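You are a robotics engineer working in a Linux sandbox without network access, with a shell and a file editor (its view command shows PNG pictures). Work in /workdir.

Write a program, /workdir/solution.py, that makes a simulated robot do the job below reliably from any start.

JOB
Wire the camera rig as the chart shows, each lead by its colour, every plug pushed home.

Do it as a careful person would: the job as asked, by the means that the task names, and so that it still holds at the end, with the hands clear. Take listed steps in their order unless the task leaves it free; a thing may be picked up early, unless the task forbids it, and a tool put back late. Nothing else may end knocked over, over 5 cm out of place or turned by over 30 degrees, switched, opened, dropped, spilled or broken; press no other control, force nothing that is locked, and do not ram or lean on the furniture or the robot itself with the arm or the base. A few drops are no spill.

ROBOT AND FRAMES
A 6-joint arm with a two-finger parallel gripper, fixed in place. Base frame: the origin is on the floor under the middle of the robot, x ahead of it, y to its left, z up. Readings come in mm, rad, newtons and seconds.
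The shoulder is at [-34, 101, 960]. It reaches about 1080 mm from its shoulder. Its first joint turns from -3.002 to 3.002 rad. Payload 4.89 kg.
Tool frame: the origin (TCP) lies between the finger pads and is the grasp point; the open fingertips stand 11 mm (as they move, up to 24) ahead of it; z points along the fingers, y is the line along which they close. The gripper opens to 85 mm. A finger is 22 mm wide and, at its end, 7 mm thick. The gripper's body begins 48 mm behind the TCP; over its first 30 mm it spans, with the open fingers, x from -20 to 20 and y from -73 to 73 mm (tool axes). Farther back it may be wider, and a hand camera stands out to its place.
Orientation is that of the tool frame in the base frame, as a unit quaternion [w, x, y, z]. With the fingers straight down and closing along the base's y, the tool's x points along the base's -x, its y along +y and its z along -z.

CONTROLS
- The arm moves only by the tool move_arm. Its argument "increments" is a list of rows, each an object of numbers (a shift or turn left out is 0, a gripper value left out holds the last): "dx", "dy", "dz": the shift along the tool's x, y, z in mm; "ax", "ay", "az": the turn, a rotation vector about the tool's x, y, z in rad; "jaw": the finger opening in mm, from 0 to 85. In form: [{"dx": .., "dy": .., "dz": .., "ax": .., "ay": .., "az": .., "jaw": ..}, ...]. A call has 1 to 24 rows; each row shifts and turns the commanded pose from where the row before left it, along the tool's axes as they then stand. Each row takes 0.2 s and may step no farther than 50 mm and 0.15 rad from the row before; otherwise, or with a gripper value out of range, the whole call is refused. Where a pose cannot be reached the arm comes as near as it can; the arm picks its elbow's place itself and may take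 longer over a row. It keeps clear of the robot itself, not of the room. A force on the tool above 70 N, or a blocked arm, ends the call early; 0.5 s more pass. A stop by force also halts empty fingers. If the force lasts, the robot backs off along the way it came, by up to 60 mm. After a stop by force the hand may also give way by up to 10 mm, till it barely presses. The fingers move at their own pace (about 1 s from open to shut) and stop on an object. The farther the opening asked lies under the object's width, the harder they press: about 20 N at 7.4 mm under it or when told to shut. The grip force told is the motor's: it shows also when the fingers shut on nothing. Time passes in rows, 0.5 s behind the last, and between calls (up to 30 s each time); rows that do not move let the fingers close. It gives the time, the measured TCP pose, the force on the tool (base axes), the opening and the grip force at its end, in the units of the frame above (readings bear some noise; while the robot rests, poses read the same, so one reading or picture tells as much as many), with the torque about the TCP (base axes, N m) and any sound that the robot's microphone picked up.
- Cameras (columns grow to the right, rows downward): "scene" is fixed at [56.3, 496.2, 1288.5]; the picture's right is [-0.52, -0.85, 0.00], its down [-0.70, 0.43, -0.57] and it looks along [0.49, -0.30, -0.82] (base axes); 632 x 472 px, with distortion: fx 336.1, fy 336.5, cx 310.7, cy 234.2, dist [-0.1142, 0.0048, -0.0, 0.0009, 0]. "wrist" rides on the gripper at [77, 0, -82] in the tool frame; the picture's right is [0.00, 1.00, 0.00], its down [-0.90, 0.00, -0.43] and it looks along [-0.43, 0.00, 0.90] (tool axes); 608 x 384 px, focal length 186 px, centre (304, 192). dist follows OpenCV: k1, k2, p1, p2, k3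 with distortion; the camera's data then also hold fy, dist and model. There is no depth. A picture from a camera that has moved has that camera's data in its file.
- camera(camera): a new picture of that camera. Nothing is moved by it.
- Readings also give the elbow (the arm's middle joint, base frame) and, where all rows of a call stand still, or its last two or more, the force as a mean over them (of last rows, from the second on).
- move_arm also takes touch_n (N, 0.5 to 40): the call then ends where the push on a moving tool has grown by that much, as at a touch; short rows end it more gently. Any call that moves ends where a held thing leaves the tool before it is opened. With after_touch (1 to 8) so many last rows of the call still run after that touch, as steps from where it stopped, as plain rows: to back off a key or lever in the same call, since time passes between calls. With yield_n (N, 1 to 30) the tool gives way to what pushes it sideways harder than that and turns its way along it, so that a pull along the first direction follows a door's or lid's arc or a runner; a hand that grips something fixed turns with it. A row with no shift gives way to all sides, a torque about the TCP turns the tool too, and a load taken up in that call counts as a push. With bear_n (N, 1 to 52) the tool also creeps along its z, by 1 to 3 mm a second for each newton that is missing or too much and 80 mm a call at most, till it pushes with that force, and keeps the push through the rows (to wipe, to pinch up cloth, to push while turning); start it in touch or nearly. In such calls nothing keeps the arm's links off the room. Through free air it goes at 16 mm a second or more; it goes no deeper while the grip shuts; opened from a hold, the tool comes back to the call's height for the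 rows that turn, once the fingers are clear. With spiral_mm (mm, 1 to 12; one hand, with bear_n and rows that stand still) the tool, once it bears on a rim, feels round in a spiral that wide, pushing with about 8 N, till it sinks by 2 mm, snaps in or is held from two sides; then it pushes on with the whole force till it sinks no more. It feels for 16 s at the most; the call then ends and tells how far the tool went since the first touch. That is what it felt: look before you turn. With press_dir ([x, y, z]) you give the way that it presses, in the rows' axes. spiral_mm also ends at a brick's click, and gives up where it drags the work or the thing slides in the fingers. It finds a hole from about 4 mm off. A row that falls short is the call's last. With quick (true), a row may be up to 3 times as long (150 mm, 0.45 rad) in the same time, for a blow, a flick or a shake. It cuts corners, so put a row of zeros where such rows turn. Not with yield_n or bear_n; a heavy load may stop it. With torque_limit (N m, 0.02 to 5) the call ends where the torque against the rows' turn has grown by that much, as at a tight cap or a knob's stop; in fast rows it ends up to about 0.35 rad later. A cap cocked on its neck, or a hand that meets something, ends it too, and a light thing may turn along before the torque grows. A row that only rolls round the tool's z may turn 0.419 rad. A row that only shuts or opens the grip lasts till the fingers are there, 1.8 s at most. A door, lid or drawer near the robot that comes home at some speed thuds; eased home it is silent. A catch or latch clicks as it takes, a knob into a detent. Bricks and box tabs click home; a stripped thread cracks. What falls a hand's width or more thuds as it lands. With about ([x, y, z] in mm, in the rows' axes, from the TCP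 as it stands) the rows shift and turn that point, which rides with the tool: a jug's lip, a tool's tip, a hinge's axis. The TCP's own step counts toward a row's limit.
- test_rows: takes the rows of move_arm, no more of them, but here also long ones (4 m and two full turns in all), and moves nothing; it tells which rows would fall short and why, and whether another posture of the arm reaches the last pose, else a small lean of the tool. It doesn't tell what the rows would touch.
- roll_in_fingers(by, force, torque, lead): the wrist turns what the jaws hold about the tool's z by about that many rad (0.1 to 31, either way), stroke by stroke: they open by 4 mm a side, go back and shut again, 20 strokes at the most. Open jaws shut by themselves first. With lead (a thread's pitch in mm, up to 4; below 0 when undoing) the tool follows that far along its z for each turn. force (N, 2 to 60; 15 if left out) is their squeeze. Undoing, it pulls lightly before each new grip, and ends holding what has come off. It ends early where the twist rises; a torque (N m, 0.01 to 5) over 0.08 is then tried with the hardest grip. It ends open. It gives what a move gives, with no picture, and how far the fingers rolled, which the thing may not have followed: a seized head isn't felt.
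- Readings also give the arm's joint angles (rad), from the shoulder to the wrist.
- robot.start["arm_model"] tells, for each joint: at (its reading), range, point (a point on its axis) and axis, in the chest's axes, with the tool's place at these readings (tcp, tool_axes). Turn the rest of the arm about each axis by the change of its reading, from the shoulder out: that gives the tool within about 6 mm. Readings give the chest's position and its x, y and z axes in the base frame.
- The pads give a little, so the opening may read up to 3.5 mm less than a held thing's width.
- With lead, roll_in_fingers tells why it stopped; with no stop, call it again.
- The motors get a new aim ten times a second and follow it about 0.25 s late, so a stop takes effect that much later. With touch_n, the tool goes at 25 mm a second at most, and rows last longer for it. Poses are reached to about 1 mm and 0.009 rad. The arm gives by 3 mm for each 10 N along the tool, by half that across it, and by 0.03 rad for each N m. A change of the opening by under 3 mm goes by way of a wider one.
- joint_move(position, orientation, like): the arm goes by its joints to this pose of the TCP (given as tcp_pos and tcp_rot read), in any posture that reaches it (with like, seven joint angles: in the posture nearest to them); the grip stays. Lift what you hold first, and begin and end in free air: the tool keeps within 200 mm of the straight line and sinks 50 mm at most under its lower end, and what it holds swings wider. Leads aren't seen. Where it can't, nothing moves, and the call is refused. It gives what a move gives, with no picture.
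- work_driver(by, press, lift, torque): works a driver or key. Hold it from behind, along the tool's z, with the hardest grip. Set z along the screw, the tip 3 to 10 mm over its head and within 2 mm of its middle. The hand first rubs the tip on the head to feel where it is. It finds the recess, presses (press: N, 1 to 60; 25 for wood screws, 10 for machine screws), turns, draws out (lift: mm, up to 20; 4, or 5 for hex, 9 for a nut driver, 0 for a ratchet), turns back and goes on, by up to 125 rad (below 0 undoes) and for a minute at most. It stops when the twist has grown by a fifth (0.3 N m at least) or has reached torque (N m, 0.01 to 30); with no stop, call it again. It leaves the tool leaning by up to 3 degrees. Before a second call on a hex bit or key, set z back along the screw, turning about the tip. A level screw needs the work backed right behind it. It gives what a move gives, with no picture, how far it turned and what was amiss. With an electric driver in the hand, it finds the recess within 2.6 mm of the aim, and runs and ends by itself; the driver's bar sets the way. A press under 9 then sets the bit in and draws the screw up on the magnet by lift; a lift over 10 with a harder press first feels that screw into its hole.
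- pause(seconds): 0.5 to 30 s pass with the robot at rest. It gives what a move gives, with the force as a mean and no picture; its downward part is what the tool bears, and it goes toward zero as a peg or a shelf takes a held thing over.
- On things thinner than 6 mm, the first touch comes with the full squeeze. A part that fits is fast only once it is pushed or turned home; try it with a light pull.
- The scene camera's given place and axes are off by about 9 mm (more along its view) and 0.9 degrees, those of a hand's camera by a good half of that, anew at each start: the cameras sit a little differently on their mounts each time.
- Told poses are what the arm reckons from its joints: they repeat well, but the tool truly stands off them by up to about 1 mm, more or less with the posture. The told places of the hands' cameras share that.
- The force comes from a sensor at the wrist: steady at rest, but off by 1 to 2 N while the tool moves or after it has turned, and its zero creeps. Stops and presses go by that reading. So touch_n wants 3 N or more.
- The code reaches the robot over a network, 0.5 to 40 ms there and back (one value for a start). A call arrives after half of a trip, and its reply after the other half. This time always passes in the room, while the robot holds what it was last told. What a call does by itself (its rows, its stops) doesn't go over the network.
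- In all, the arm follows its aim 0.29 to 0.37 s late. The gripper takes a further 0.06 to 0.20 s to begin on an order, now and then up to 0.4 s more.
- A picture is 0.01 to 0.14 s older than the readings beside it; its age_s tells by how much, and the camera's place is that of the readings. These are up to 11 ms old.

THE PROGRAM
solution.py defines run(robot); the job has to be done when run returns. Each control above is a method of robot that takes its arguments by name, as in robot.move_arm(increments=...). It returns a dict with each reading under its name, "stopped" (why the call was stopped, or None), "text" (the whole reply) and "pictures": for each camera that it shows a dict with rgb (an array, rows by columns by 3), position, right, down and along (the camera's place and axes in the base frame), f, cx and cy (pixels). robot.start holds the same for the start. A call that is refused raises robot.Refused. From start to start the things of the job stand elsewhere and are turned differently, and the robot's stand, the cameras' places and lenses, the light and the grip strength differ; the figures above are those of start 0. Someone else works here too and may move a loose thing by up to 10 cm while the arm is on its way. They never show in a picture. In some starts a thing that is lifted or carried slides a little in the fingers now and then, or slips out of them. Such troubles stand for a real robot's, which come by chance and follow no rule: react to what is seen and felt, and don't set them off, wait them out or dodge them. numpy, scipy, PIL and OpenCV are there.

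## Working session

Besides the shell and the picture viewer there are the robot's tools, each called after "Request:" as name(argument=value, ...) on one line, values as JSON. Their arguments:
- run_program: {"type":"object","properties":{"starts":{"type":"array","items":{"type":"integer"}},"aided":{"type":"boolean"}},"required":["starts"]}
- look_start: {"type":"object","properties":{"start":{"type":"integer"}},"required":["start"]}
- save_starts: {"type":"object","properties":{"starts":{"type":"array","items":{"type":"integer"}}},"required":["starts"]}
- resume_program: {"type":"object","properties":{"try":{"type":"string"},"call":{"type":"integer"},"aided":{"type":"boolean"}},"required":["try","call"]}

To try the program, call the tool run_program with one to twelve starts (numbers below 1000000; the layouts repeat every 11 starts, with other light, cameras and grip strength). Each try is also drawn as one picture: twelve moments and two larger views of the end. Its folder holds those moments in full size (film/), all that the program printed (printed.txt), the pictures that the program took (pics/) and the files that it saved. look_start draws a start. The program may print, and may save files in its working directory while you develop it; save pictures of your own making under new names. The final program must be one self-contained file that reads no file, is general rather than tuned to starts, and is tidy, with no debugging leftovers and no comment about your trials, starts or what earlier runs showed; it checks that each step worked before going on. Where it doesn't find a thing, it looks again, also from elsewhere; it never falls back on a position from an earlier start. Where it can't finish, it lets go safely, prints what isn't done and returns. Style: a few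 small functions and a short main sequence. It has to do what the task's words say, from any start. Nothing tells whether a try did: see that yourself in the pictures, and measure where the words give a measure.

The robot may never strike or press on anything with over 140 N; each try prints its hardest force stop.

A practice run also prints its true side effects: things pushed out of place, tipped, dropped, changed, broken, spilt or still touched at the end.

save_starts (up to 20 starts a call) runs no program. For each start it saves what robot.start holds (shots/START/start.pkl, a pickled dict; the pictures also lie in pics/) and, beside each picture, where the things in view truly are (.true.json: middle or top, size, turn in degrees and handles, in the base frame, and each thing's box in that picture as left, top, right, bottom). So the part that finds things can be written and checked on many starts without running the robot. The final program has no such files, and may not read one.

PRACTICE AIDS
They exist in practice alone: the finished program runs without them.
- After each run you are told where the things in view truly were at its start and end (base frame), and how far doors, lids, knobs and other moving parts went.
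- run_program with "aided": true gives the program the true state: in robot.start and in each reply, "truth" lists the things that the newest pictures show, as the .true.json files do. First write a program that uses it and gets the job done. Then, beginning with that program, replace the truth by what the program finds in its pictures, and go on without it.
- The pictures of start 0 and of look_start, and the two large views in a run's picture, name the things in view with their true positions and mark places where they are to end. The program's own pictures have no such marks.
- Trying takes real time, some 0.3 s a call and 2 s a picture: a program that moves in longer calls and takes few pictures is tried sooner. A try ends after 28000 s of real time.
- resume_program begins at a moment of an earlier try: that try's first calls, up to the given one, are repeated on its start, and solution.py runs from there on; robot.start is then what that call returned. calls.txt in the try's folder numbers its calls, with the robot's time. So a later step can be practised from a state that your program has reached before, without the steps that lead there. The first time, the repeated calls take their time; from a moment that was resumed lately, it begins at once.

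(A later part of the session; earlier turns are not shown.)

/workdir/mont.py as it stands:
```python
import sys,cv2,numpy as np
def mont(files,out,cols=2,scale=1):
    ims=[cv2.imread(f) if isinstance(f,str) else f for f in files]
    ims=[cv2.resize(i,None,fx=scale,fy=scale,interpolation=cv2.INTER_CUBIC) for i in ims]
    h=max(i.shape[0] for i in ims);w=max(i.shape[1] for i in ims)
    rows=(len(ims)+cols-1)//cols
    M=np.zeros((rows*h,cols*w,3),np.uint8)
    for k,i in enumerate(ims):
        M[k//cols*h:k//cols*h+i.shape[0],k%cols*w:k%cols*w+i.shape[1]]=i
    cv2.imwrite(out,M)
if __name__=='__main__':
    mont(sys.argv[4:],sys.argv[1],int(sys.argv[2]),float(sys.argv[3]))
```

View /workdir/v/a.png

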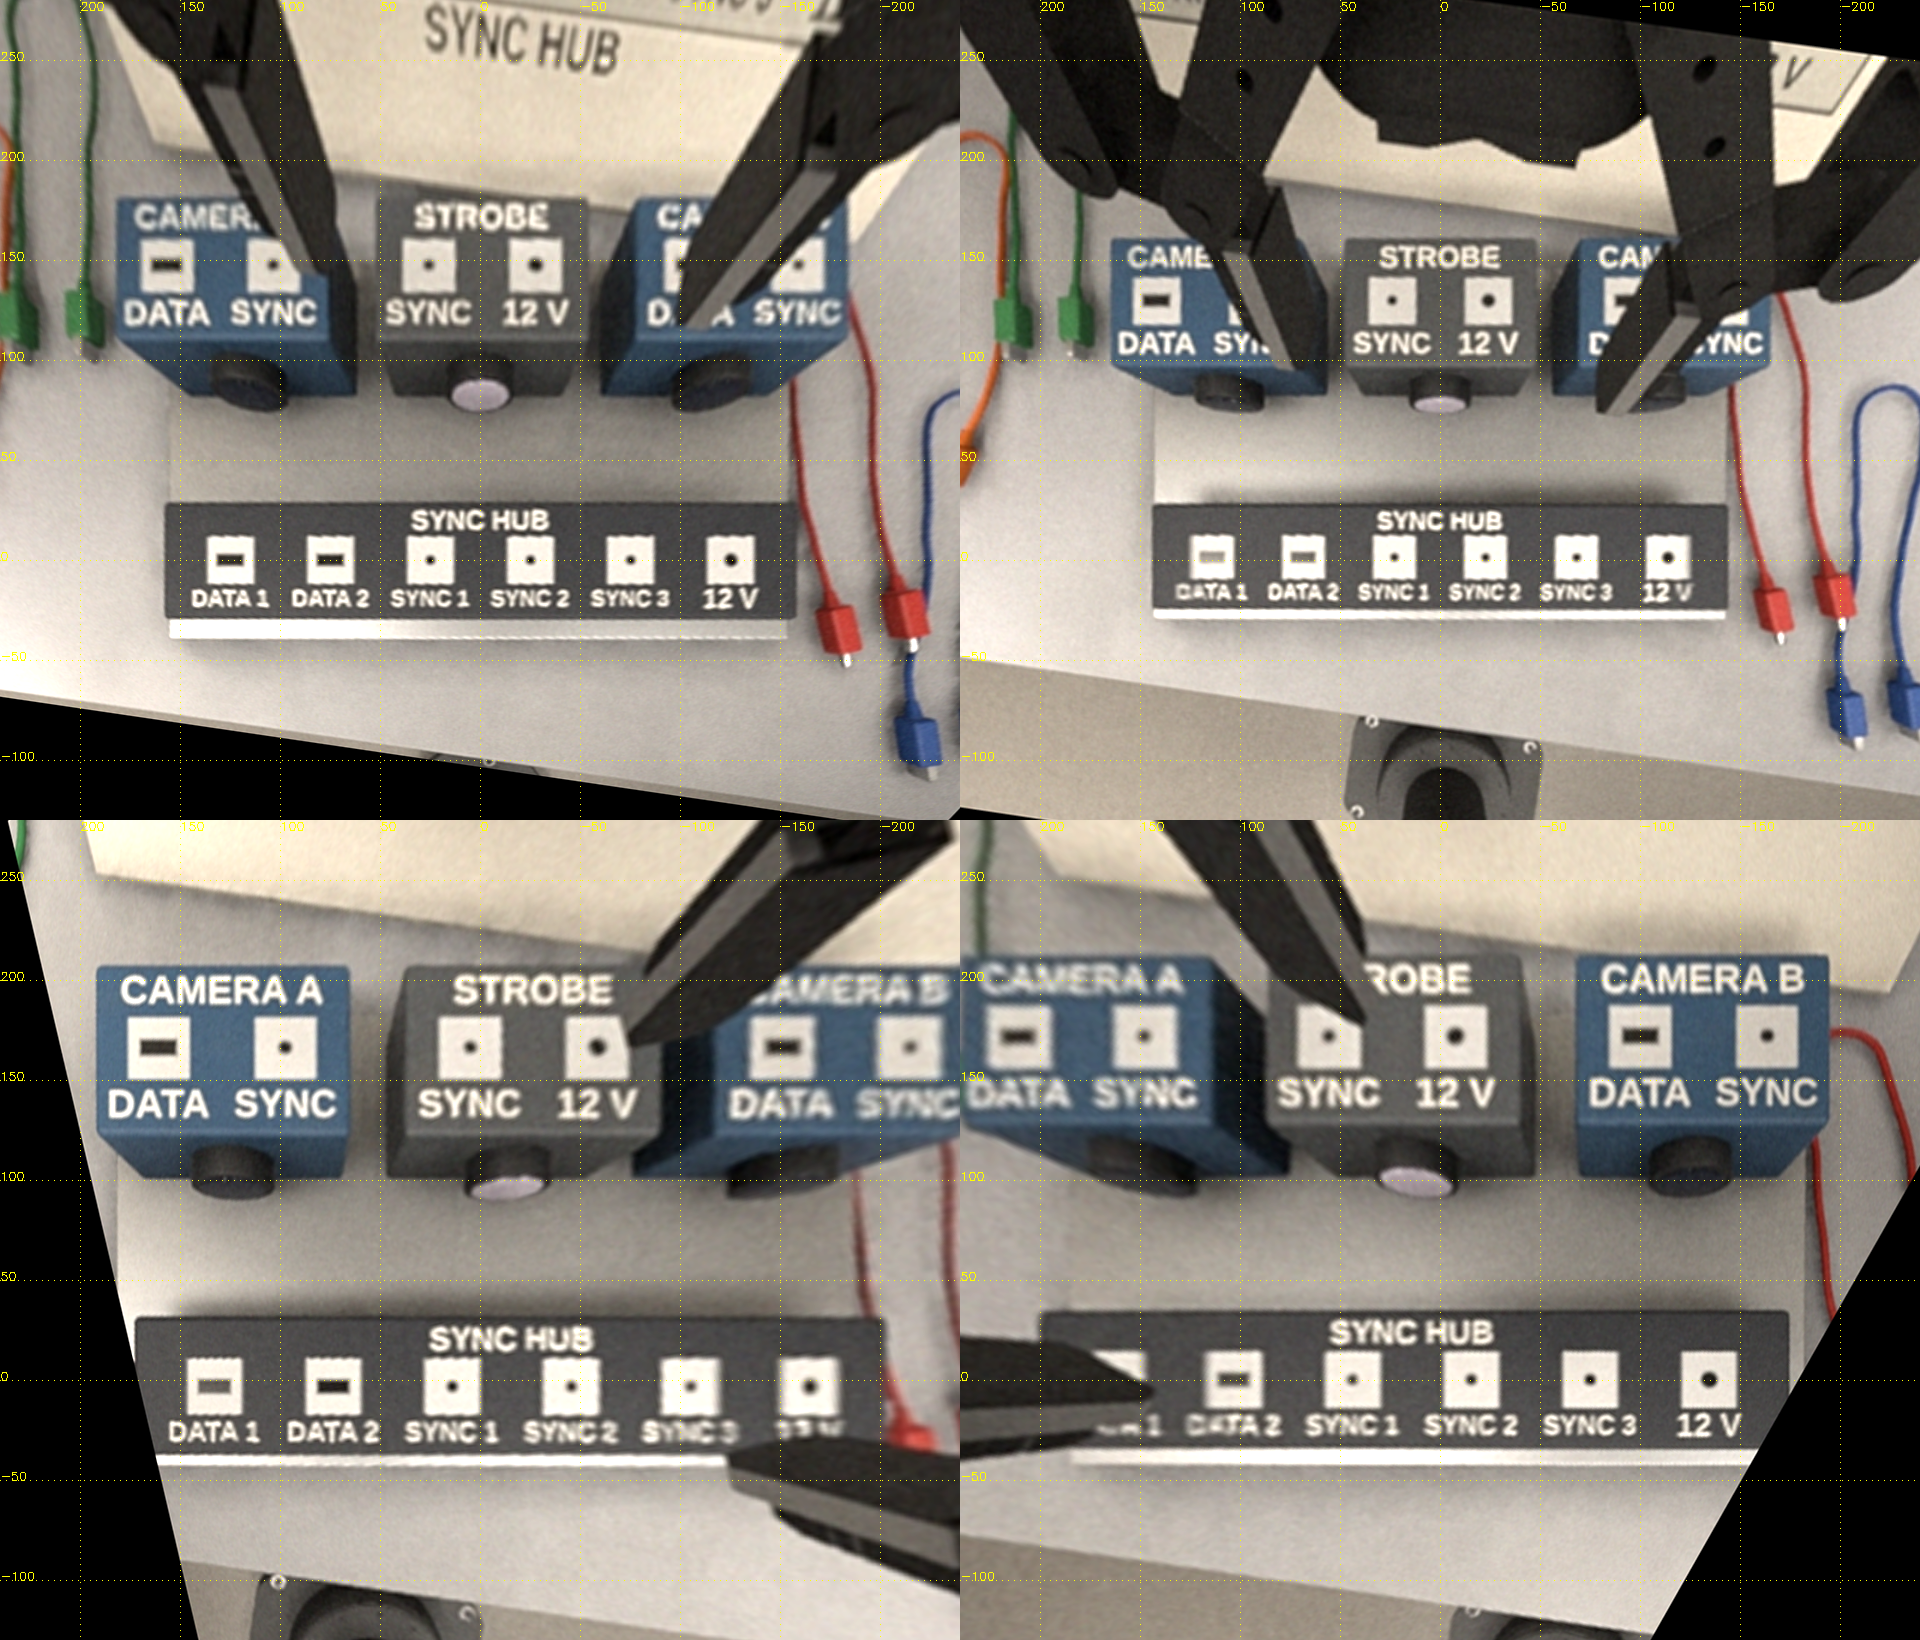

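```bash
cd /workdir; mkdir -p src; cat > src/a_head.py <<'E'
"""Wire the camera rig as its chart shows.

Lengths are in mm, angles in rad.  A tool pose is (x, y, z, yaw, lean): at yaw 0 the hand
camera is on the robot's side, and a positive lean tips the hand away from its camera.
"""
import cv2
import numpy as np
from scipy.ndimage import map_coordinates
from scipy.optimize import least_squares
from scipy.spatial.transform import Rotation

UP = np.array([0.0, 0.0, 1.0])

# The rig, from the middle of the hub's top: x towards the devices, y to the left.
SOCKETS = np.array([[0, y, 0] for y in (125, 75, 25, -25, -75, -125)]
                   + [[130, y, 20.2] for y in (142, 94, 24, -24, -94, -142)], float)
SQUARE = 23.7
HUB_HEIGHT = 44.4


def turn(x=0.0, y=0.0, z=0.0):
    return Rotation.from_rotvec([x, y, z]).as_matrix()


def wrap(angle):
    return (angle + np.pi) % (2 * np.pi) - np.pi


def flat(angle):
    return np.array([np.cos(angle), np.sin(angle), 0.0])


def tool_axes(pose):
    return turn(z=pose[3]) @ turn(y=pose[4]) @ np.diag([-1.0, 1.0, -1.0])

E
cat > src/b_arm.py <<'E'

# ---------------------------------------------------------------- the arm and its camera

class View:
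    """A picture with the true place and axes of the camera that took it."""

    def __init__(self, picture, mount):
        self.rgb = picture["rgb"].astype(np.float32)
        self.f = picture["f"]
        self.middle = np.array([picture["cx"], picture["cy"]]) - 0.5
        self.told = (np.array(picture["position"]),
                     np.column_stack([picture["right"], picture["down"], picture["along"]]))
        self.remount(mount)

    def remount(self, mount):
        place, axes = self.told
        self.place, self.axes = place + axes @ mount[:3], axes @ turn(*mount[3:6])

    def pixels(self, points):
        d = (np.asarray(points) - self.place) @ self.axes
        return d[..., :2] / np.maximum(d[..., 2:], 1.0) * self.f + self.middle

    def rays(self, pixels):
        d = (np.asarray(pixels, float) - self.middle) / self.f
        return np.concatenate([d, np.ones_like(d[..., :1])], -1) @ self.axes.T

    def on_level(self, pixels, z):
        d = self.rays(pixels)
        return self.place + d * (z - self.place[2]) / d[..., 2:]


def sample(image, pixels, outside=0.0):
    return map_coordinates(image, [pixels[..., 1], pixels[..., 0]], order=1, cval=outside)


class Arm:
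    """Moves the tool through poses and keeps the newest readings."""

    def __init__(self, robot):
        self.robot = robot
        self.mount = np.zeros(6)
        self.read(robot.start)

    def read(self, reply):
        w, x, y, z = reply["tcp_rot"]
        self.reply = reply
        self.place = np.array(reply["tcp_pos"], float)
        self.axes = Rotation.from_quat([x, y, z, w]).as_matrix()
        self.width = reply["width"]
        side = self.axes[:, 1]
        yaw = np.arctan2(-side[0], side[1])
        lean = np.arctan2(-self.axes[:, 2] @ flat(yaw), -self.axes[2, 2])
        about = reply["joint angles"][0] - reply["joint angles"][6]
        self.pose = np.array([*self.place, about + wrap(yaw - about), lean])
        return reply

    def rows(self, poses, step):
        rows, place, axes = [], self.place, self.axes
        for pose in between([self.pose, *poses], step):
            goal = tool_axes(pose)
            change = [*(axes.T @ (pose[:3] - place)), *Rotation.from_matrix(axes.T @ goal).as_rotvec()]
            rows.append(dict(zip(("dx", "dy", "dz", "ax", "ay", "az"), map(float, change))))
            place, axes = pose[:3], goal
        return rows

    def move(self, *poses, step=40.0, jaw=None, settle=0, **options):
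        """Go through the poses; False if the move was cut short."""
        rows = self.rows(poses, step) + [{"dx": 0.0}] * settle
        if jaw is not None:
            rows[0]["jaw"] = jaw
        for first in range(0, len(rows), 24):
            if self.read(self.robot.move_arm(increments=rows[first:first + 24], **options))["stopped"]:
                return False
        return True

    def jaw(self, opening):
        self.read(self.robot.move_arm(increments=[{"jaw": opening}]))

    def look(self):
        return View(self.robot.camera(camera="wrist")["pictures"]["wrist"], self.mount)


def between(poses, step):
    """The poses after the first, filled in to steps of that length and of 0.003 rad a mm."""
    filled = []
    for a, b in zip(poses, poses[1:]):
        change = np.asarray(b, float) - a
        length = max(np.linalg.norm(change[:3]), np.linalg.norm(change[3:]) / 0.003)
        count = max(1, int(np.ceil(length / step)))
        filled += [a + change * (k + 1) / count for k in range(count)]
    return filled

E
cat > src/c_rig.py <<'E'

# ---------------------------------------------------------------- finding the rig

def sharpen_corners(grey, corners):
    """Move the four sides of a bright quadrangle onto its edges."""
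    along, out = np.linspace(0.2, 0.8, 7), np.arange(-2.5, 2.6, 0.25)
    lines = []
    for a, b in zip(corners, np.roll(corners, -1, 0)):
        normal = np.array([b[1] - a[1], a[0] - b[0]]) / (np.linalg.norm(b - a) + 1e-9)
        normal *= np.sign(normal @ (a - corners.mean(0)))
        profile = sample(grey, a + along[:, None, None] * (b - a) + out[:, None] * normal)
        fall = np.clip(-np.diff(profile, axis=1), 0, None) ** 2
        slope, offset = np.polyfit(along, fall @ (out[1:] - 0.125) / (fall.sum(1) + 1e-6), 1)
        lines.append(np.cross([*(a + offset * normal), 1], [*(b + (offset + slope) * normal), 1]))
    meets = np.cross(np.roll(lines, 1, 0), lines)
    return meets[:, :2] / (meets[:, 2:] + 1e-12)


def white_squares(view):
    """The sockets' white squares: their corners in the picture and in the room."""
    grey = view.rgb.min(2)
    smooth, window = cv2.GaussianBlur(grey, (0, 0), 0.8), np.ones((15, 15), np.uint8)
    high, low = cv2.dilate(smooth, window), cv2.erode(smooth, window)
    bright = ((grey > (high + low) / 2) & (high > 1.6 * low + 10)).astype(np.uint8)
    found = []
    for outline in cv2.findContours(bright, cv2.RETR_LIST, cv2.CHAIN_APPROX_NONE)[0]:
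        area, hull = -cv2.contourArea(outline, True), cv2.convexHull(outline)
        if not 60 < area < 4000 or len(hull) < 4:
            continue
        corners = cv2.approxPolyN(hull.astype(np.float32), 4).reshape(-1, 2)
        if len(corners) != 4 or area < 0.85 * cv2.contourArea(corners):
            continue
        corners = sharpen_corners(grey, sharpen_corners(grey, corners.astype(float)))
        if not np.all(view.rays(corners)[:, 2] < -0.2):
            continue
        unit = view.on_level(corners, view.place[2] - 1) - view.place
        sides = np.linalg.norm(unit - np.roll(unit, 1, 0), axis=1)
        diagonals = np.linalg.norm(unit[:2] - unit[2:], axis=1) / np.sqrt(2)
        if np.ptp([*sides, *diagonals]) < 0.13 * sides.mean():
            found.append((corners, view.place + unit * SQUARE / sides.mean()))
    return found


def guess_rig(view):
    """A first place (x, y, z, yaw) of the rig from one picture, or None."""
    squares = white_squares(view)
    best, most = None, 6
    for pixels, room in squares:
        for z in room[0, 2] + np.array([-12, -6, 0, 6, 12]):
            hub, top = (np.array([view.on_level(p, level).mean(0) for p, _ in squares])
                        for level in (z, z + SOCKETS[6, 2]))
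            start = view.on_level(pixels, z).mean(0)
            for end in hub:
                gaps = np.linalg.norm(end - start) / 50
                yaw = wrap(np.arctan2(*(end - start)[1::-1]) + np.pi / 2)
                if gaps < 2.5 or abs(gaps - round(gaps)) > 0.1 or abs(yaw) > 0.8:
                    continue
                for first in range(6 - round(gaps)):
                    places = (SOCKETS - SOCKETS[first]) @ turn(z=yaw).T + start
                    misses = [np.linalg.norm((hub if k < 6 else top) - place, axis=1).min()
                              for k, place in enumerate(places)]
                    score = np.clip(1.2 - np.array(misses) / 15, 0, 1).sum()
                    if score > most:
                        best, most = np.array([*places[:6].mean(0), yaw]), score
    return best


def matched_corners(view, rig, reach):
    """Pairs of a square's corners on the rig and in the picture."""
    axes, pairs = turn(z=rig[3]), []
    for pixels, _ in white_squares(view):
        for socket in SOCKETS:
            local = (view.on_level(pixels, rig[2] + socket[2]) - rig[:3]) @ axes
            spread = local - local.mean(0)
            if np.linalg.norm(local.mean(0) - socket) < reach and np.abs(np.abs(spread[:, :2]) - 12).max() < 2.5:
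                pairs += zip(socket + np.sign(spread) * [SQUARE / 2, SQUARE / 2, 0], pixels)
    return tuple(map(np.array, zip(*pairs))) if pairs else (np.zeros((0, 3)), np.zeros((0, 2)))


def fit_rig_and_mount(views, rig, mount):
    """Adjust the rig's place and the camera's seat on the hand to all the squares seen."""
    def misses(x):
        out = [x[4:7] / 30, x[7:] / 0.05]
        for view, (local, pixels) in zip(views, matches):
            view.remount(x[4:])
            out.append((view.pixels(local @ turn(z=x[3]).T + x[:3]) - pixels).ravel())
        return np.concatenate(out)

    x = np.concatenate([rig, mount])
    for reach in (22, 6):
        matches = [matched_corners(view, x[:4], reach) for view in views]
        x = least_squares(misses, x, loss="soft_l1", f_scale=0.4, x_scale=[1, 1, 1, 0.005] + [1] * 3 + [0.005] * 3).x
        left = misses(x)
    good = sum(len(local) >= 12 for local, _ in matches) >= 4 and np.median(np.abs(left)) < 0.5
    print("cal", x.round(4), [len(m[0]) // 4 for m in matches], left.std())  # DEV
    return (x[:4], x[4:]) if good else None


def find_rig(arm):
    """Find the rig, then measure it and the camera's seat from several sides."""
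    for x, y, z in ((620, 120, 1010), (680, 60, 980), (560, 200, 980), (600, -120, 1030), (600, 360, 1030)):
        arm.move([x, y, z, 0, 0], jaw=85.0, settle=1)
        views = [arm.look()]
        rig = guess_rig(views[0])
        print("guess", rig)  # DEV
        if rig is None:
            continue
        for offset in ([40, 0, 115, 1.2, 0], [40, 0, 115, -1.2, 0], [40, 0, 100, 0, -0.5],
                       [70, 0, 115, 0, 0.35], [60, 0, 115, 0, 0]):
            arm.move(np.add([*rig, 0], offset), settle=2)
            views.append(arm.look())
        fitted = fit_rig_and_mount(views, rig, arm.mount)
        if fitted:
            rig, arm.mount = fitted
            return rig, views
    return None, None

E
cat > src/dev.py <<'E'


_run = run
def run(robot):
    import pickle, time, traceback
    class Rec:
        def __init__(s):
            s.start = robot.start; s.Refused = robot.Refused; s.log = [("start", {}, robot.start)]
        def __getattr__(s, name):
            def call(**kw):
                r = getattr(robot, name)(**kw)
                s.log.append((name, kw, r))
                if r.get("stopped"): print("   [%d] stopped: %s" % (len(s.log) - 1, r["stopped"]))
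                return r
            return call
    global REC
    REC = Rec()
    try:
        _run(REC)
    finally:
        pickle.dump(REC.log, open("rec.pkl", "wb"))
E
cat > e3.py <<'E'
def run(robot):
    arm=Arm(robot)
    rig,views=find_rig(arm)
    x,y,z,_=rig
    arm.move([x+60,y,z+250,0,-0.65],settle=1); arm.look()
    arm.move([x+130,y+330,z+170,0,0],settle=1); arm.look()
    arm.move([x+130,y-330,z+170,0,0],settle=1); arm.look()
E
cat src/a_head.py src/b_arm.py src/c_rig.py e3.py src/dev.py > solution.py
cat > t1.py <<'E'
exec(open('solution.py').read())
import pickle,time
L=pickle.load(open('runs/003_start1/log.pkl','rb'))
t=time.time();print(guess_rig(View(L[0]['pic'],np.zeros(6))),time.time()-t)
for i in range(11):
    v=View(pickle.load(open(f'shots/{i}/start.pkl','rb'))['pictures']['wrist'],np.zeros(6))
    print(i,len(white_squares(v)),guess_rig(v))
L4=pickle.load(open('runs/004_start1/log.pkl','rb'))
vs=[View(e['pic'],np.zeros(6)) for e in [L[0]]+L4[:6]]
fit_rig_and_mount(vs,guess_rig(vs[0]),np.zeros(6))
E
python3 t1.py
```

```text
[5.79343235e+02 9.62217371e+01 7.72450747e+02 1.45644870e-01] 0.10250663757324219
0 3 None
1 7 [5.78670618e+02 9.48481805e+01 7.79547394e+02 1.44763496e-01]
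2 0 None
3 2 None
4 6 None
5 7 [5.55785855e+02 1.41098090e+02 7.81477497e+02 7.55729839e-02]
6 12 [5.23338672e+02 1.21632950e+02 7.81169185e+02 7.31040374e-02]
7 2 None
8 0 None
9 12 [ 6.16496731e+02  7.78848516e+01  7.78436988e+02 -5.69201011e-02]
10 0 None
cal [ 5.711554e+02  9.278620e+01  7.844539e+02  1.433000e-01 -2.626200e+00
 -4.215100e+00 -1.055870e+01 -1.400000e-03 -1.800000e-03  7.000000e-04] [12, 9, 10, 11, 11, 9, 10] 0.20162019841330026
```

Request:
run_program(starts=[0,2,3,4,5,6,7,8,9,10])

```text
start 0: the program ran to its end; ended at 28 s after 18 calls; force stops 0; side effects: none; picture: runs/005_start0/film.png
truly, at the start (base frame, mm): blue lead middle [677.0, -17.0, 743.0]; blue plug middle [573.0, -80.0, 747.0], turned 41.0 degrees; blue plug middle [558.0, -43.0, 747.0], turned -49.0 degrees; green lead middle [797.0, 540.0, 744.0]; green plug middle [682.0, 499.0, 747.0], turned 114.0 degrees; green plug middle [676.0, 547.0, 747.0], turned 8.0 degrees; yellow lead middle [730.0, -174.0, 743.0]; yellow plug middle [606.0, -173.0, 747.0], turned -30.0 degrees; yellow plug middle [613.0, -134.0, 747.0], turned -41.0 degrees; purple lead middle [627.0, 603.0, 743.0]; purple plug middle [507.0, 572.0, 747.0], turned 26.0 degrees; purple plug middle [504.0, 612.0, 747.0], turned -20.0 degrees; orange lead middle [681.0, 545.0, 743.0]; orange plug middle [578.0, 482.0, 747.0], turned 15.0 degrees; orange plug middle [558.0, 518.0, 747.0], turned -124.0 degrees; red lead middle [755.0, 33.0, 767.0]
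truly, at the end (base frame, mm): blue lead middle [677.0, -17.0, 743.0]; blue plug middle [573.0, -80.0, 747.0], turned 41.0 degrees; blue plug middle [558.0, -43.0, 747.0], turned -49.0 degrees; green lead middle [797.0, 540.0, 744.0]; green plug middle [682.0, 499.0, 747.0], turned 114.0 degrees; green plug middle [676.0, 547.0, 747.0], turned 8.0 degrees; yellow lead middle [730.0, -174.0, 743.0]; yellow plug middle [606.0, -173.0, 747.0], turned -30.0 degrees; yellow plug middle [613.0, -134.0, 747.0], turned -41.0 degrees; purple lead middle [627.0, 603.0, 743.0]; purple plug middle [507.0, 572.0, 747.0], turned 26.0 degrees; purple plug middle [504.0, 612.0, 747.0], turned -20.0 degrees; orange lead middle [681.0, 545.0, 743.0]; orange plug middle [578.0, 482.0, 747.0], turned 15.0 degrees; orange plug middle [558.0, 518.0, 747.0], turned -124.0 degrees; red lead middle [755.0, 33.0, 767.0]
guess [ 5.31629309e+02  2.60992638e+02  7.82112127e+02 -1.03383109e-01]
cal [ 5.379804e+02  2.601611e+02  7.837175e+02 -9.850000e-02 -3.179000e-01
  4.356700e+00  5.156000e-01 -9.200000e-03  1.700000e-03 -4.600000e-03] [12, 11, 11, 12, 8, 9] 0.2301579146185146

start 2: the program ran to its end; ended at 29 s after 18 calls; force stops 0; side effects: none; picture: runs/005_start2/film.png
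truly, at the start (base frame, mm): blue lead middle [834.0, -260.0, 743.0]; blue plug middle [715.0, -285.0, 747.0], turned 10.0 degrees; blue plug middle [713.0, -245.0, 747.0], turned -50.0 degrees; green lead middle [742.0, 309.0, 743.0]; green plug middle [623.0, 286.0, 747.0], turned 101.0 degrees; green plug middle [622.0, 326.0, 747.0], turned 174.0 degrees; yellow lead middle [695.0, -427.0, 743.0]; yellow plug middle [575.0, -395.0, 747.0], turned -44.0 degrees; yellow plug middle [592.0, -359.0, 747.0], turned -55.0 degrees; purple lead middle [698.0, 427.0, 743.0]; purple plug middle [580.0, 466.0, 747.0], turned -46.0 degrees; purple plug middle [599.0, 501.0, 747.0], turned 170.0 degrees; orange lead middle [777.0, 452.0, 745.0]; orange plug middle [692.0, 362.0, 747.0], turned 34.0 degrees; orange plug middle [667.0, 395.0, 747.0], turned 38.0 degrees; red lead middle [851.0, -183.0, 743.0]
truly, at the end (base frame, mm): blue lead middle [834.0, -260.0, 743.0]; blue plug middle [715.0, -285.0, 747.0], turned 10.0 degrees; blue plug middle [713.0, -245.0, 747.0], turned -50.0 degrees; yellow lead middle [695.0, -427.0, 743.0]; yellow plug middle [575.0, -395.0, 747.0], turned -44.0 degrees; yellow plug middle [592.0, -359.0, 747.0], turned -55.0 degrees; orange lead middle [777.0, 452.0, 745.0]; red lead middle [851.0, -183.0, 743.0]; red plug middle [733.0, -212.0, 747.0], turned -173.0 degrees; red plug middle [729.0, -172.0, 747.0], turned -178.0 degrees; camera rig middle [683.0, 66.0, 772.0], turned -94.0 degrees; wiring chart middle [929.0, 61.0, 873.0], turned -90.0 degrees
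guess [ 6.11738789e+02  7.13223040e+01  7.81399499e+02 -8.03674082e-02]
cal [ 6.140629e+02  6.997960e+01  7.835138e+02 -7.610000e-02 -4.412000e-01
  3.573400e+00  1.209800e+00  3.200000e-03 -0.000000e+00 -2.500000e-03] [11, 10, 10, 12, 8, 10] 0.23740670817662807

start 3: the program ran to its end; ended at 28 s after 18 calls; force stops 0; side effects: none; picture: runs/005_start3/film.png
truly, at the start (base frame, mm): blue lead middle [737.0, -197.0, 743.0]; blue plug middle [631.0, -257.0, 747.0], turned 70.0 degrees; blue plug middle [618.0, -220.0, 747.0], turned -71.0 degrees; green lead middle [700.0, 292.0, 743.0]; green plug middle [605.0, 217.0, 747.0], turned -93.0 degrees; green plug middle [602.0, 257.0, 747.0], turned -154.0 degrees; yellow lead middle [764.0, -341.0, 743.0]; yellow plug middle [644.0, -374.0, 747.0], turned -14.0 degrees; yellow plug middle [640.0, -334.0, 747.0], turned -25.0 degrees; purple lead middle [875.0, 438.0, 743.0]; purple plug middle [762.0, 488.0, 747.0], turned -53.0 degrees; purple plug middle [784.0, 522.0, 747.0], turned -64.0 degrees; orange lead middle [795.0, 311.0, 743.0]; orange plug middle [675.0, 339.0, 747.0], turned -22.0 degrees; orange plug middle [691.0, 376.0, 747.0], turned -19.0 degrees; red lead middle [730.0, -128.0, 743.0]
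truly, at the end (base frame, mm): blue lead middle [737.0, -197.0, 743.0]; blue plug middle [631.0, -257.0, 747.0], turned 70.0 degrees; blue plug middle [618.0, -220.0, 747.0], turned -71.0 degrees; green lead middle [700.0, 292.0, 743.0]; green plug middle [605.0, 217.0, 747.0], turned -93.0 degrees; green plug middle [602.0, 257.0, 747.0], turned -154.0 degrees; yellow lead middle [764.0, -341.0, 743.0]; yellow plug middle [644.0, -374.0, 747.0], turned -14.0 degrees; yellow plug middle [640.0, -334.0, 747.0], turned -25.0 degrees; purple lead middle [875.0, 438.0, 743.0]; purple plug middle [762.0, 488.0, 747.0], turned -53.0 degrees; purple plug middle [784.0, 522.0, 747.0], turned -64.0 degrees; orange lead middle [795.0, 311.0, 743.0]; orange plug middle [675.0, 339.0, 747.0], turned -22.0 degrees; orange plug middle [691.0, 376.0, 747.0], turned -19.0 degrees; red lead middle [730.0, -128.0, 743.0]
guess [7.00444993e+02 7.80800659e+01 7.74141233e+02 8.92311597e-04]
cal [ 6.996849e+02  7.637670e+01  7.842915e+02  1.000000e-03 -5.608000e-01
  3.798000e+00 -6.284300e+00  8.000000e-04 -2.000000e-04 -2.900000e-03] [9, 10, 10, 11, 8, 10] 0.34677881159252755

start 4: the program ran to its end; ended at 28 s after 18 calls; force stops 0; side effects: none; picture: runs/005_start4/film.png
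truly, at the start (base frame, mm): blue lead middle [744.0, -147.0, 743.0]; blue plug middle [624.0, -133.0, 747.0], turned 167.0 degrees; blue plug middle [635.0, -95.0, 747.0], turned 119.0 degrees; green lead middle [862.0, 460.0, 743.0]; green plug middle [742.0, 423.0, 747.0], turned 175.0 degrees; green plug middle [750.0, 442.0, 747.0], turned -6.0 degrees; yellow lead middle [693.0, -163.0, 746.0]; yellow plug middle [590.0, -227.0, 747.0], turned 28.0 degrees; yellow plug middle [571.0, -192.0, 747.0], turned -6.0 degrees; purple lead middle [695.0, 589.0, 743.0]; purple plug middle [571.0, 567.0, 747.0], turned -111.0 degrees; purple plug middle [575.0, 606.0, 747.0], turned -99.0 degrees; orange lead middle [763.0, 520.0, 743.0]; orange plug middle [638.0, 517.0, 747.0], turned -96.0 degrees; orange plug middle [645.0, 556.0, 747.0], turned 21.0 degrees; red lead middle [842.0, -89.0, 743.0]
truly, at the end (base frame, mm): blue lead middle [744.0, -147.0, 743.0]; blue plug middle [624.0, -133.0, 747.0], turned 167.0 degrees; blue plug middle [635.0, -95.0, 747.0], turned 119.0 degrees; green lead middle [862.0, 460.0, 743.0]; green plug middle [742.0, 423.0, 747.0], turned 175.0 degrees; green plug middle [750.0, 442.0, 747.0], turned -6.0 degrees; yellow lead middle [693.0, -163.0, 746.0]; yellow plug middle [590.0, -227.0, 747.0], turned 28.0 degrees; yellow plug middle [571.0, -192.0, 747.0], turned -6.0 degrees; purple lead middle [695.0, 589.0, 743.0]; purple plug middle [571.0, 567.0, 747.0], turned -111.0 degrees; purple plug middle [575.0, 606.0, 747.0], turned -99.0 degrees; orange lead middle [763.0, 520.0, 743.0]; orange plug middle [638.0, 517.0, 747.0], turned -96.0 degrees; orange plug middle [645.0, 556.0, 747.0], turned 21.0 degrees; red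 lead middle [842.0, -89.0, 743.0]
guess [ 6.04383217e+02  2.08014485e+02  7.84633366e+02 -6.09780042e-02]
cal [ 5.998536e+02  2.047339e+02  7.842481e+02 -6.210000e-02 -4.444500e+00
 -6.283600e+00 -3.348300e+00 -6.700000e-03  6.000000e-04  2.800000e-03] [12, 12, 11, 12, 9, 10] 0.203337614000651

start 5: the program ran to its end; ended at 27 s after 18 calls; force stops 0; side effects: none; picture: runs/005_start5/film.png
truly, at the start (base frame, mm): blue lead middle [809.0, -195.0, 743.0]; blue plug middle [688.0, -185.0, 747.0], turned -30.0 degrees; blue plug middle [698.0, -146.0, 747.0], turned -67.0 degrees; green lead middle [821.0, 408.0, 743.0]; green plug middle [699.0, 388.0, 747.0], turned 172.0 degrees; green plug middle [703.0, 429.0, 747.0], turned 3.0 degrees; yellow lead middle [669.0, -239.0, 743.0]; yellow plug middle [562.0, -294.0, 747.0], turned -5.0 degrees; yellow plug middle [545.0, -258.0, 747.0], turned -140.0 degrees; purple lead middle [633.0, 403.0, 743.0]; purple plug middle [509.0, 414.0, 747.0], turned 174.0 degrees; purple plug middle [520.0, 452.0, 747.0], turned -26.0 degrees; orange lead middle [705.0, 558.0, 743.0]; orange plug middle [611.0, 477.0, 747.0], turned 11.0 degrees; orange plug middle [590.0, 511.0, 747.0], turned 0.0 degrees; red lead middle [695.0, -57.0, 743.0]
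truly, at the end (base frame, mm): blue lead middle [809.0, -195.0, 743.0]; blue plug middle [688.0, -185.0, 747.0], turned -30.0 degrees; blue plug middle [698.0, -146.0, 747.0], turned -67.0 degrees; green lead middle [821.0, 408.0, 743.0]; green plug middle [699.0, 388.0, 747.0], turned 172.0 degrees; green plug middle [703.0, 429.0, 747.0], turned 3.0 degrees; yellow lead middle [669.0, -239.0, 743.0]; yellow plug middle [562.0, -294.0, 747.0], turned -5.0 degrees; yellow plug middle [545.0, -258.0, 747.0], turned -140.0 degrees; purple lead middle [633.0, 403.0, 743.0]; purple plug middle [509.0, 414.0, 747.0], turned 174.0 degrees; purple plug middle [520.0, 452.0, 747.0], turned -26.0 degrees; orange lead middle [705.0, 558.0, 743.0]; orange plug middle [611.0, 477.0, 747.0], turned 11.0 degrees; orange plug middle [590.0, 511.0, 747.0], turned 0.0 degrees; red lead middle [695.0, -57.0, 743.0]
guess [5.55320904e+02 1.42202638e+02 7.82989300e+02 7.44466283e-02]
cal [ 5.554157e+02  1.510045e+02  7.840458e+02  7.680000e-02  6.410000e+00
 -9.493000e-01 -1.801500e+00 -5.300000e-03  7.900000e-03  4.000000e-04] [12, 11, 10, 12, 9, 9] 0.2311998163152156

start 6: the program ran to its end; ended at 28 s after 18 calls; force stops 0; side effects: none; picture: runs/005_start6/film.png
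truly, at the start (base frame, mm): blue lead middle [727.0, -155.0, 743.0]; blue plug middle [626.0, -222.0, 747.0], turned 43.0 degrees; blue plug middle [609.0, -186.0, 747.0], turned -154.0 degrees; green lead middle [593.0, 409.0, 743.0]; green plug middle [485.0, 353.0, 747.0], turned 120.0 degrees; green plug middle [473.0, 391.0, 747.0], turned -180.0 degrees; yellow lead middle [689.0, -281.0, 743.0]; yellow plug middle [585.0, -349.0, 747.0], turned 4.0 degrees; yellow plug middle [569.0, -313.0, 747.0], turned -7.0 degrees; purple lead middle [734.0, 501.0, 743.0]; purple plug middle [613.0, 473.0, 747.0], turned -45.0 degrees; purple plug middle [611.0, 514.0, 747.0], turned 4.0 degrees; orange lead middle [586.0, 502.0, 743.0]; orange plug middle [480.0, 438.0, 747.0], turned -161.0 degrees; orange plug middle [465.0, 475.0, 747.0], turned -60.0 degrees; red lead middle [589.0, -162.0, 744.0]
truly, at the end (base frame, mm): blue lead middle [727.0, -155.0, 743.0]; blue plug middle [626.0, -222.0, 747.0], turned 43.0 degrees; blue plug middle [609.0, -186.0, 747.0], turned -154.0 degrees; green lead middle [593.0, 409.0, 743.0]; green plug middle [485.0, 353.0, 747.0], turned 120.0 degrees; green plug middle [473.0, 391.0, 747.0], turned -180.0 degrees; yellow lead middle [689.0, -281.0, 743.0]; yellow plug middle [585.0, -349.0, 747.0], turned 4.0 degrees; yellow plug middle [569.0, -313.0, 747.0], turned -7.0 degrees; purple lead middle [734.0, 501.0, 743.0]; purple plug middle [613.0, 473.0, 747.0], turned -45.0 degrees; purple plug middle [611.0, 514.0, 747.0], turned 4.0 degrees; orange lead middle [586.0, 502.0, 743.0]; orange plug middle [480.0, 438.0, 747.0], turned -161.0 degrees; orange plug middle [465.0, 475.0, 747.0], turned -60.0 degrees;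 red lead middle [589.0, -162.0, 744.0]
guess [5.25453884e+02 1.16133794e+02 7.85843828e+02 7.25281834e-02]
cal [ 5.265774e+02  1.180818e+02  7.835283e+02  6.690000e-02 -8.300000e-03
  1.898200e+00  5.063500e+00  9.000000e-03  3.100000e-03  8.100000e-03] [12, 10, 11, 12, 8, 10] 0.23373537799431227

start 7: the program ran to its end; ended at 27 s after 18 calls; force stops 0; side effects: none; picture: runs/005_start7/film.png
truly, at the start (base frame, mm): blue lead middle [742.0, -61.0, 744.0]; blue plug middle [643.0, -131.0, 747.0], turned 41.0 degrees; blue plug middle [625.0, -94.0, 747.0], turned -85.0 degrees; green lead middle [833.0, 499.0, 744.0]; green plug middle [712.0, 489.0, 747.0], turned -9.0 degrees; green plug middle [715.0, 528.0, 747.0], turned -93.0 degrees; yellow lead middle [756.0, -211.0, 743.0]; yellow plug middle [633.0, -223.0, 747.0], turned -24.0 degrees; yellow plug middle [635.0, -183.0, 747.0], turned -35.0 degrees; purple lead middle [677.0, 684.0, 743.0]; purple plug middle [570.0, 622.0, 747.0], turned 1.0 degrees; purple plug middle [556.0, 659.0, 747.0], turned -10.0 degrees; orange lead middle [734.0, 486.0, 743.0]; orange plug middle [611.0, 468.0, 747.0], turned -175.0 degrees; orange plug middle [612.0, 508.0, 747.0], turned -98.0 degrees; red lead middle [783.0, -35.0, 745.0]
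truly, at the end (base frame, mm): blue lead middle [742.0, -61.0, 744.0]; blue plug middle [643.0, -131.0, 747.0], turned 41.0 degrees; blue plug middle [625.0, -94.0, 747.0], turned -85.0 degrees; green plug middle [712.0, 489.0, 747.0], turned -9.0 degrees; green plug middle [715.0, 528.0, 747.0], turned -93.0 degrees; yellow lead middle [756.0, -211.0, 743.0]; yellow plug middle [633.0, -223.0, 747.0], turned -24.0 degrees; yellow plug middle [635.0, -183.0, 747.0], turned -35.0 degrees; purple plug middle [570.0, 622.0, 747.0], turned 1.0 degrees; purple plug middle [556.0, 659.0, 747.0], turned -10.0 degrees; orange lead middle [734.0, 486.0, 743.0]; orange plug middle [611.0, 468.0, 747.0], turned -175.0 degrees; orange plug middle [612.0, 508.0, 747.0], turned -98.0 degrees; red lead middle [783.0, -35.0, 745.0]; red plug middle [662.0, -53.0, 747.0], turned 0.0 degrees; red plug middle [664.0, -5.0, 747.0], turned -7.0 degrees
guess [ 6.13122928e+02  1.98498336e+02  7.94435716e+02 -1.80047151e-02]
cal [ 6.161436e+02  1.954772e+02  7.836258e+02 -1.660000e-02 -3.242900e+00
 -6.916000e-01  8.526200e+00  2.700000e-03 -3.500000e-03  4.000000e-04] [10, 12, 11, 12, 8, 10] 0.21893857277280904

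start 8: the program ran to its end; ended at 29 s after 18 calls; force stops 0; side effects: none; picture: runs/005_start8/film.png
truly, at the start (base frame, mm): blue lead middle [834.0, -294.0, 744.0]; blue plug middle [712.0, -288.0, 747.0], turned -11.0 degrees; blue plug middle [722.0, -251.0, 747.0], turned -87.0 degrees; green lead middle [863.0, 371.0, 744.0]; green plug middle [775.0, 284.0, 747.0], turned 153.0 degrees; green plug middle [755.0, 319.0, 747.0], turned 140.0 degrees; yellow lead middle [751.0, -337.0, 743.0]; yellow plug middle [644.0, -396.0, 747.0], turned 40.0 degrees; yellow plug middle [628.0, -360.0, 747.0], turned -147.0 degrees; purple lead middle [838.0, 429.0, 743.0]; purple plug middle [721.0, 469.0, 747.0], turned -82.0 degrees; purple plug middle [739.0, 505.0, 747.0], turned -135.0 degrees; orange lead middle [739.0, 341.0, 744.0]; orange plug middle [618.0, 328.0, 747.0], turned 27.0 degrees; orange plug middle [620.0, 369.0, 747.0], turned 58.0 degrees; red lead middle [786.0, -170.0, 743.0]
truly, at the end (base frame, mm): blue lead middle [834.0, -294.0, 744.0]; blue plug middle [712.0, -288.0, 747.0], turned -11.0 degrees; blue plug middle [722.0, -251.0, 747.0], turned -87.0 degrees; green lead middle [863.0, 371.0, 744.0]; green plug middle [775.0, 284.0, 747.0], turned 153.0 degrees; green plug middle [755.0, 319.0, 747.0], turned 140.0 degrees; yellow lead middle [751.0, -337.0, 743.0]; yellow plug middle [644.0, -396.0, 747.0], turned 40.0 degrees; yellow plug middle [628.0, -360.0, 747.0], turned -147.0 degrees; purple lead middle [838.0, 429.0, 743.0]; purple plug middle [721.0, 469.0, 747.0], turned -82.0 degrees; purple plug middle [739.0, 505.0, 747.0], turned -135.0 degrees; orange lead middle [739.0, 341.0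, 744.0]; orange plug middle [618.0, 328.0, 747.0], turned 27.0 degrees; orange plug middle [620.0, 369.0, 747.0], turned 58.0 degrees; red lead middle [786.0, -170.0, 743.0]
guess [ 6.78400699e+02  5.55638317e+01  7.83218632e+02 -5.04254468e-02]
cal [ 6.736477e+02  5.050990e+01  7.835480e+02 -4.460000e-02 -4.025000e-01
 -2.697500e+00 -5.785000e-01  5.400000e-03 -1.220000e-02 -2.300000e-03] [11, 11, 10, 12, 9, 10] 0.3158687922355419

start 9: the program ran to its end; ended at 28 s after 18 calls; force stops 0; side effects: none; picture: runs/005_start9/film.png
truly, at the start (base frame, mm): blue lead middle [673.0, -245.0, 743.0]; blue plug middle [559.0, -267.0, 747.0], turned -82.0 degrees; blue plug middle [550.0, -228.0, 747.0], turned 177.0 degrees; green lead middle [768.0, 304.0, 743.0]; green plug middle [649.0, 277.0, 747.0], turned 72.0 degrees; green plug middle [647.0, 317.0, 747.0], turned 14.0 degrees; yellow lead middle [869.0, -331.0, 743.0]; yellow plug middle [755.0, -379.0, 747.0], turned -7.0 degrees; yellow plug middle [745.0, -340.0, 747.0], turned -17.0 degrees; purple lead middle [752.0, 578.0, 743.0]; purple plug middle [658.0, 497.0, 747.0], turned -12.0 degrees; purple plug middle [637.0, 531.0, 747.0], turned -28.0 degrees; orange lead middle [673.0, 358.0, 743.0]; orange plug middle [550.0, 343.0, 747.0], turned -22.0 degrees; orange plug middle [551.0, 383.0, 747.0], turned -33.0 degrees; red lead middle [852.0, -203.0, 743.0]
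truly, at the end (base frame, mm): blue lead middle [673.0, -245.0, 743.0]; blue plug middle [559.0, -267.0, 747.0], turned -82.0 degrees; blue plug middle [550.0, -228.0, 747.0], turned 177.0 degrees; green lead middle [768.0, 304.0, 743.0]; green plug middle [649.0, 277.0, 747.0], turned 72.0 degrees; green plug middle [647.0, 317.0, 747.0], turned 14.0 degrees; yellow lead middle [869.0, -331.0, 743.0]; yellow plug middle [755.0, -379.0, 747.0], turned -7.0 degrees; yellow plug middle [745.0, -340.0, 747.0], turned -17.0 degrees; purple lead middle [752.0, 578.0, 743.0]; purple plug middle [658.0, 497.0, 747.0], turned -12.0 degrees; purple plug middle [637.0, 531.0, 747.0], turned -28.0 degrees; orange lead middle [673.0, 358.0, 743.0]; orange plug middle [550.0, 343.0, 747.0], turned -22.0 degrees; orange plug middle [551.0, 383.0, 747.0], turned -33.0 degrees; red lead middle [852.0, -203.0, 743.0]
guess [ 6.15677610e+02  7.65613140e+01  7.78032915e+02 -5.92056914e-02]
cal [ 6.117584e+02  7.315350e+01  7.838563e+02 -4.990000e-02 -2.326200e+00
 -2.588500e+00 -4.131900e+00 -1.900000e-03  9.000000e-04 -7.800000e-03] [12, 10, 10, 12, 9, 10] 0.23650891449031505

start 10: the program ran to its end; ended at 29 s after 20 calls; force stops 0; side effects: none; picture: runs/005_start10/film.png
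truly, at the start (base frame, mm): blue lead middle [878.0, -330.0, 743.0]; blue plug middle [768.0, -280.0, 747.0], turned -26.0 degrees; blue plug middle [790.0, -247.0, 747.0], turned -87.0 degrees; green lead middle [907.0, 294.0, 743.0]; green plug middle [784.0, 282.0, 747.0], turned 163.0 degrees; green plug middle [792.0, 321.0, 747.0], turned 108.0 degrees; yellow lead middle [826.0, -443.0, 743.0]; yellow plug middle [707.0, -406.0, 747.0], turned -47.0 degrees; yellow plug middle [725.0, -371.0, 747.0], turned -57.0 degrees; purple lead middle [830.0, 442.0, 743.0]; purple plug middle [706.0, 445.0, 747.0], turned -30.0 degrees; purple plug middle [713.0, 484.0, 747.0], turned -41.0 degrees; orange lead middle [805.0, 343.0, 743.0]; orange plug middle [680.0, 331.0, 747.0], turned -132.0 degrees; orange plug middle [697.0, 367.0, 747.0], turned 1.0 degrees; red lead middle [769.0, -190.0, 743.0]
truly, at the end (base frame, mm): blue lead middle [878.0, -330.0, 743.0]; blue plug middle [768.0, -280.0, 747.0], turned -26.0 degrees; blue plug middle [790.0, -247.0, 747.0], turned -87.0 degrees; green lead middle [907.0, 294.0, 743.0]; green plug middle [784.0, 282.0, 747.0], turned 163.0 degrees; yellow lead middle [826.0, -443.0, 743.0]; yellow plug middle [707.0, -406.0, 747.0], turned -47.0 degrees; yellow plug middle [725.0, -371.0, 747.0], turned -57.0 degrees; orange plug middle [680.0, 331.0, 747.0], turned -132.0 degrees; orange plug middle [697.0, 367.0, 747.0], turned 1.0 degrees; red lead middle [769.0, -190.0, 743.0]; red plug middle [648.0, -202.0, 747.0], turned 180.0 degrees; red plug middle [650.0, -163.0, 747.0], turned 180.0 degrees; camera rig middle [784.0, 63.0, 772.0], turned -93.0 degrees; wiring chart middle [1041.0, 60.0, 873.0], turned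 -90.0 degrees
guess None
guess [ 7.10285596e+02  6.46956259e+01  7.85201757e+02 -6.93660372e-02]
cal [ 7.152784e+02  6.590970e+01  7.839827e+02 -5.980000e-02  2.644300e+00
  3.255600e+00  1.427200e+00 -3.400000e-03 -4.700000e-03 -8.100000e-03] [10, 11, 11, 12, 8, 9] 0.2583571816923698
```

```bash
cd /workdir; cat > rec.py <<'E'
import pickle,numpy as np,cv2,sys
from mont import mont
def load(d): return pickle.load(open(f'runs/{d}/rec.pkl','rb'))
def pics(log,cam='wrist'): return [(i,r['pictures'][cam]) for i,(n,k,r) in enumerate(log) if n=='camera' and cam in r['pictures']]
def bgr(p,tag=''):
    im=np.ascontiguousarray(p['rgb'][...,::-1]).copy(); cv2.putText(im,str(tag),(3,14),0,.55,(0,255,255)); return im
if __name__=='__main__':
    log=load(sys.argv[1]); a,b=int(sys.argv[2]),int(sys.argv[3]); 
    ims=[bgr(p,i) for i,(n,k,r) in enumerate(log) if a<=i<=b and n=='camera' for p in r['pictures'].values()]
    mont(ims,'v/a.png',int(sys.argv[4]) if len(sys.argv)>4 else 3,float(sys.argv[5]) if len(sys.argv)>5 else 1)
E
python3 -c "
from rec import *
ims=[]
for s in (0,2,3,4,6,8,10):
    ims+=[bgr(p,s)[:300] for i,p in pics(load(f'005_start{s}'))[-3:]]
mont(ims,'v/a.png',3,0.9)
"
```

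```text
(no output)
```

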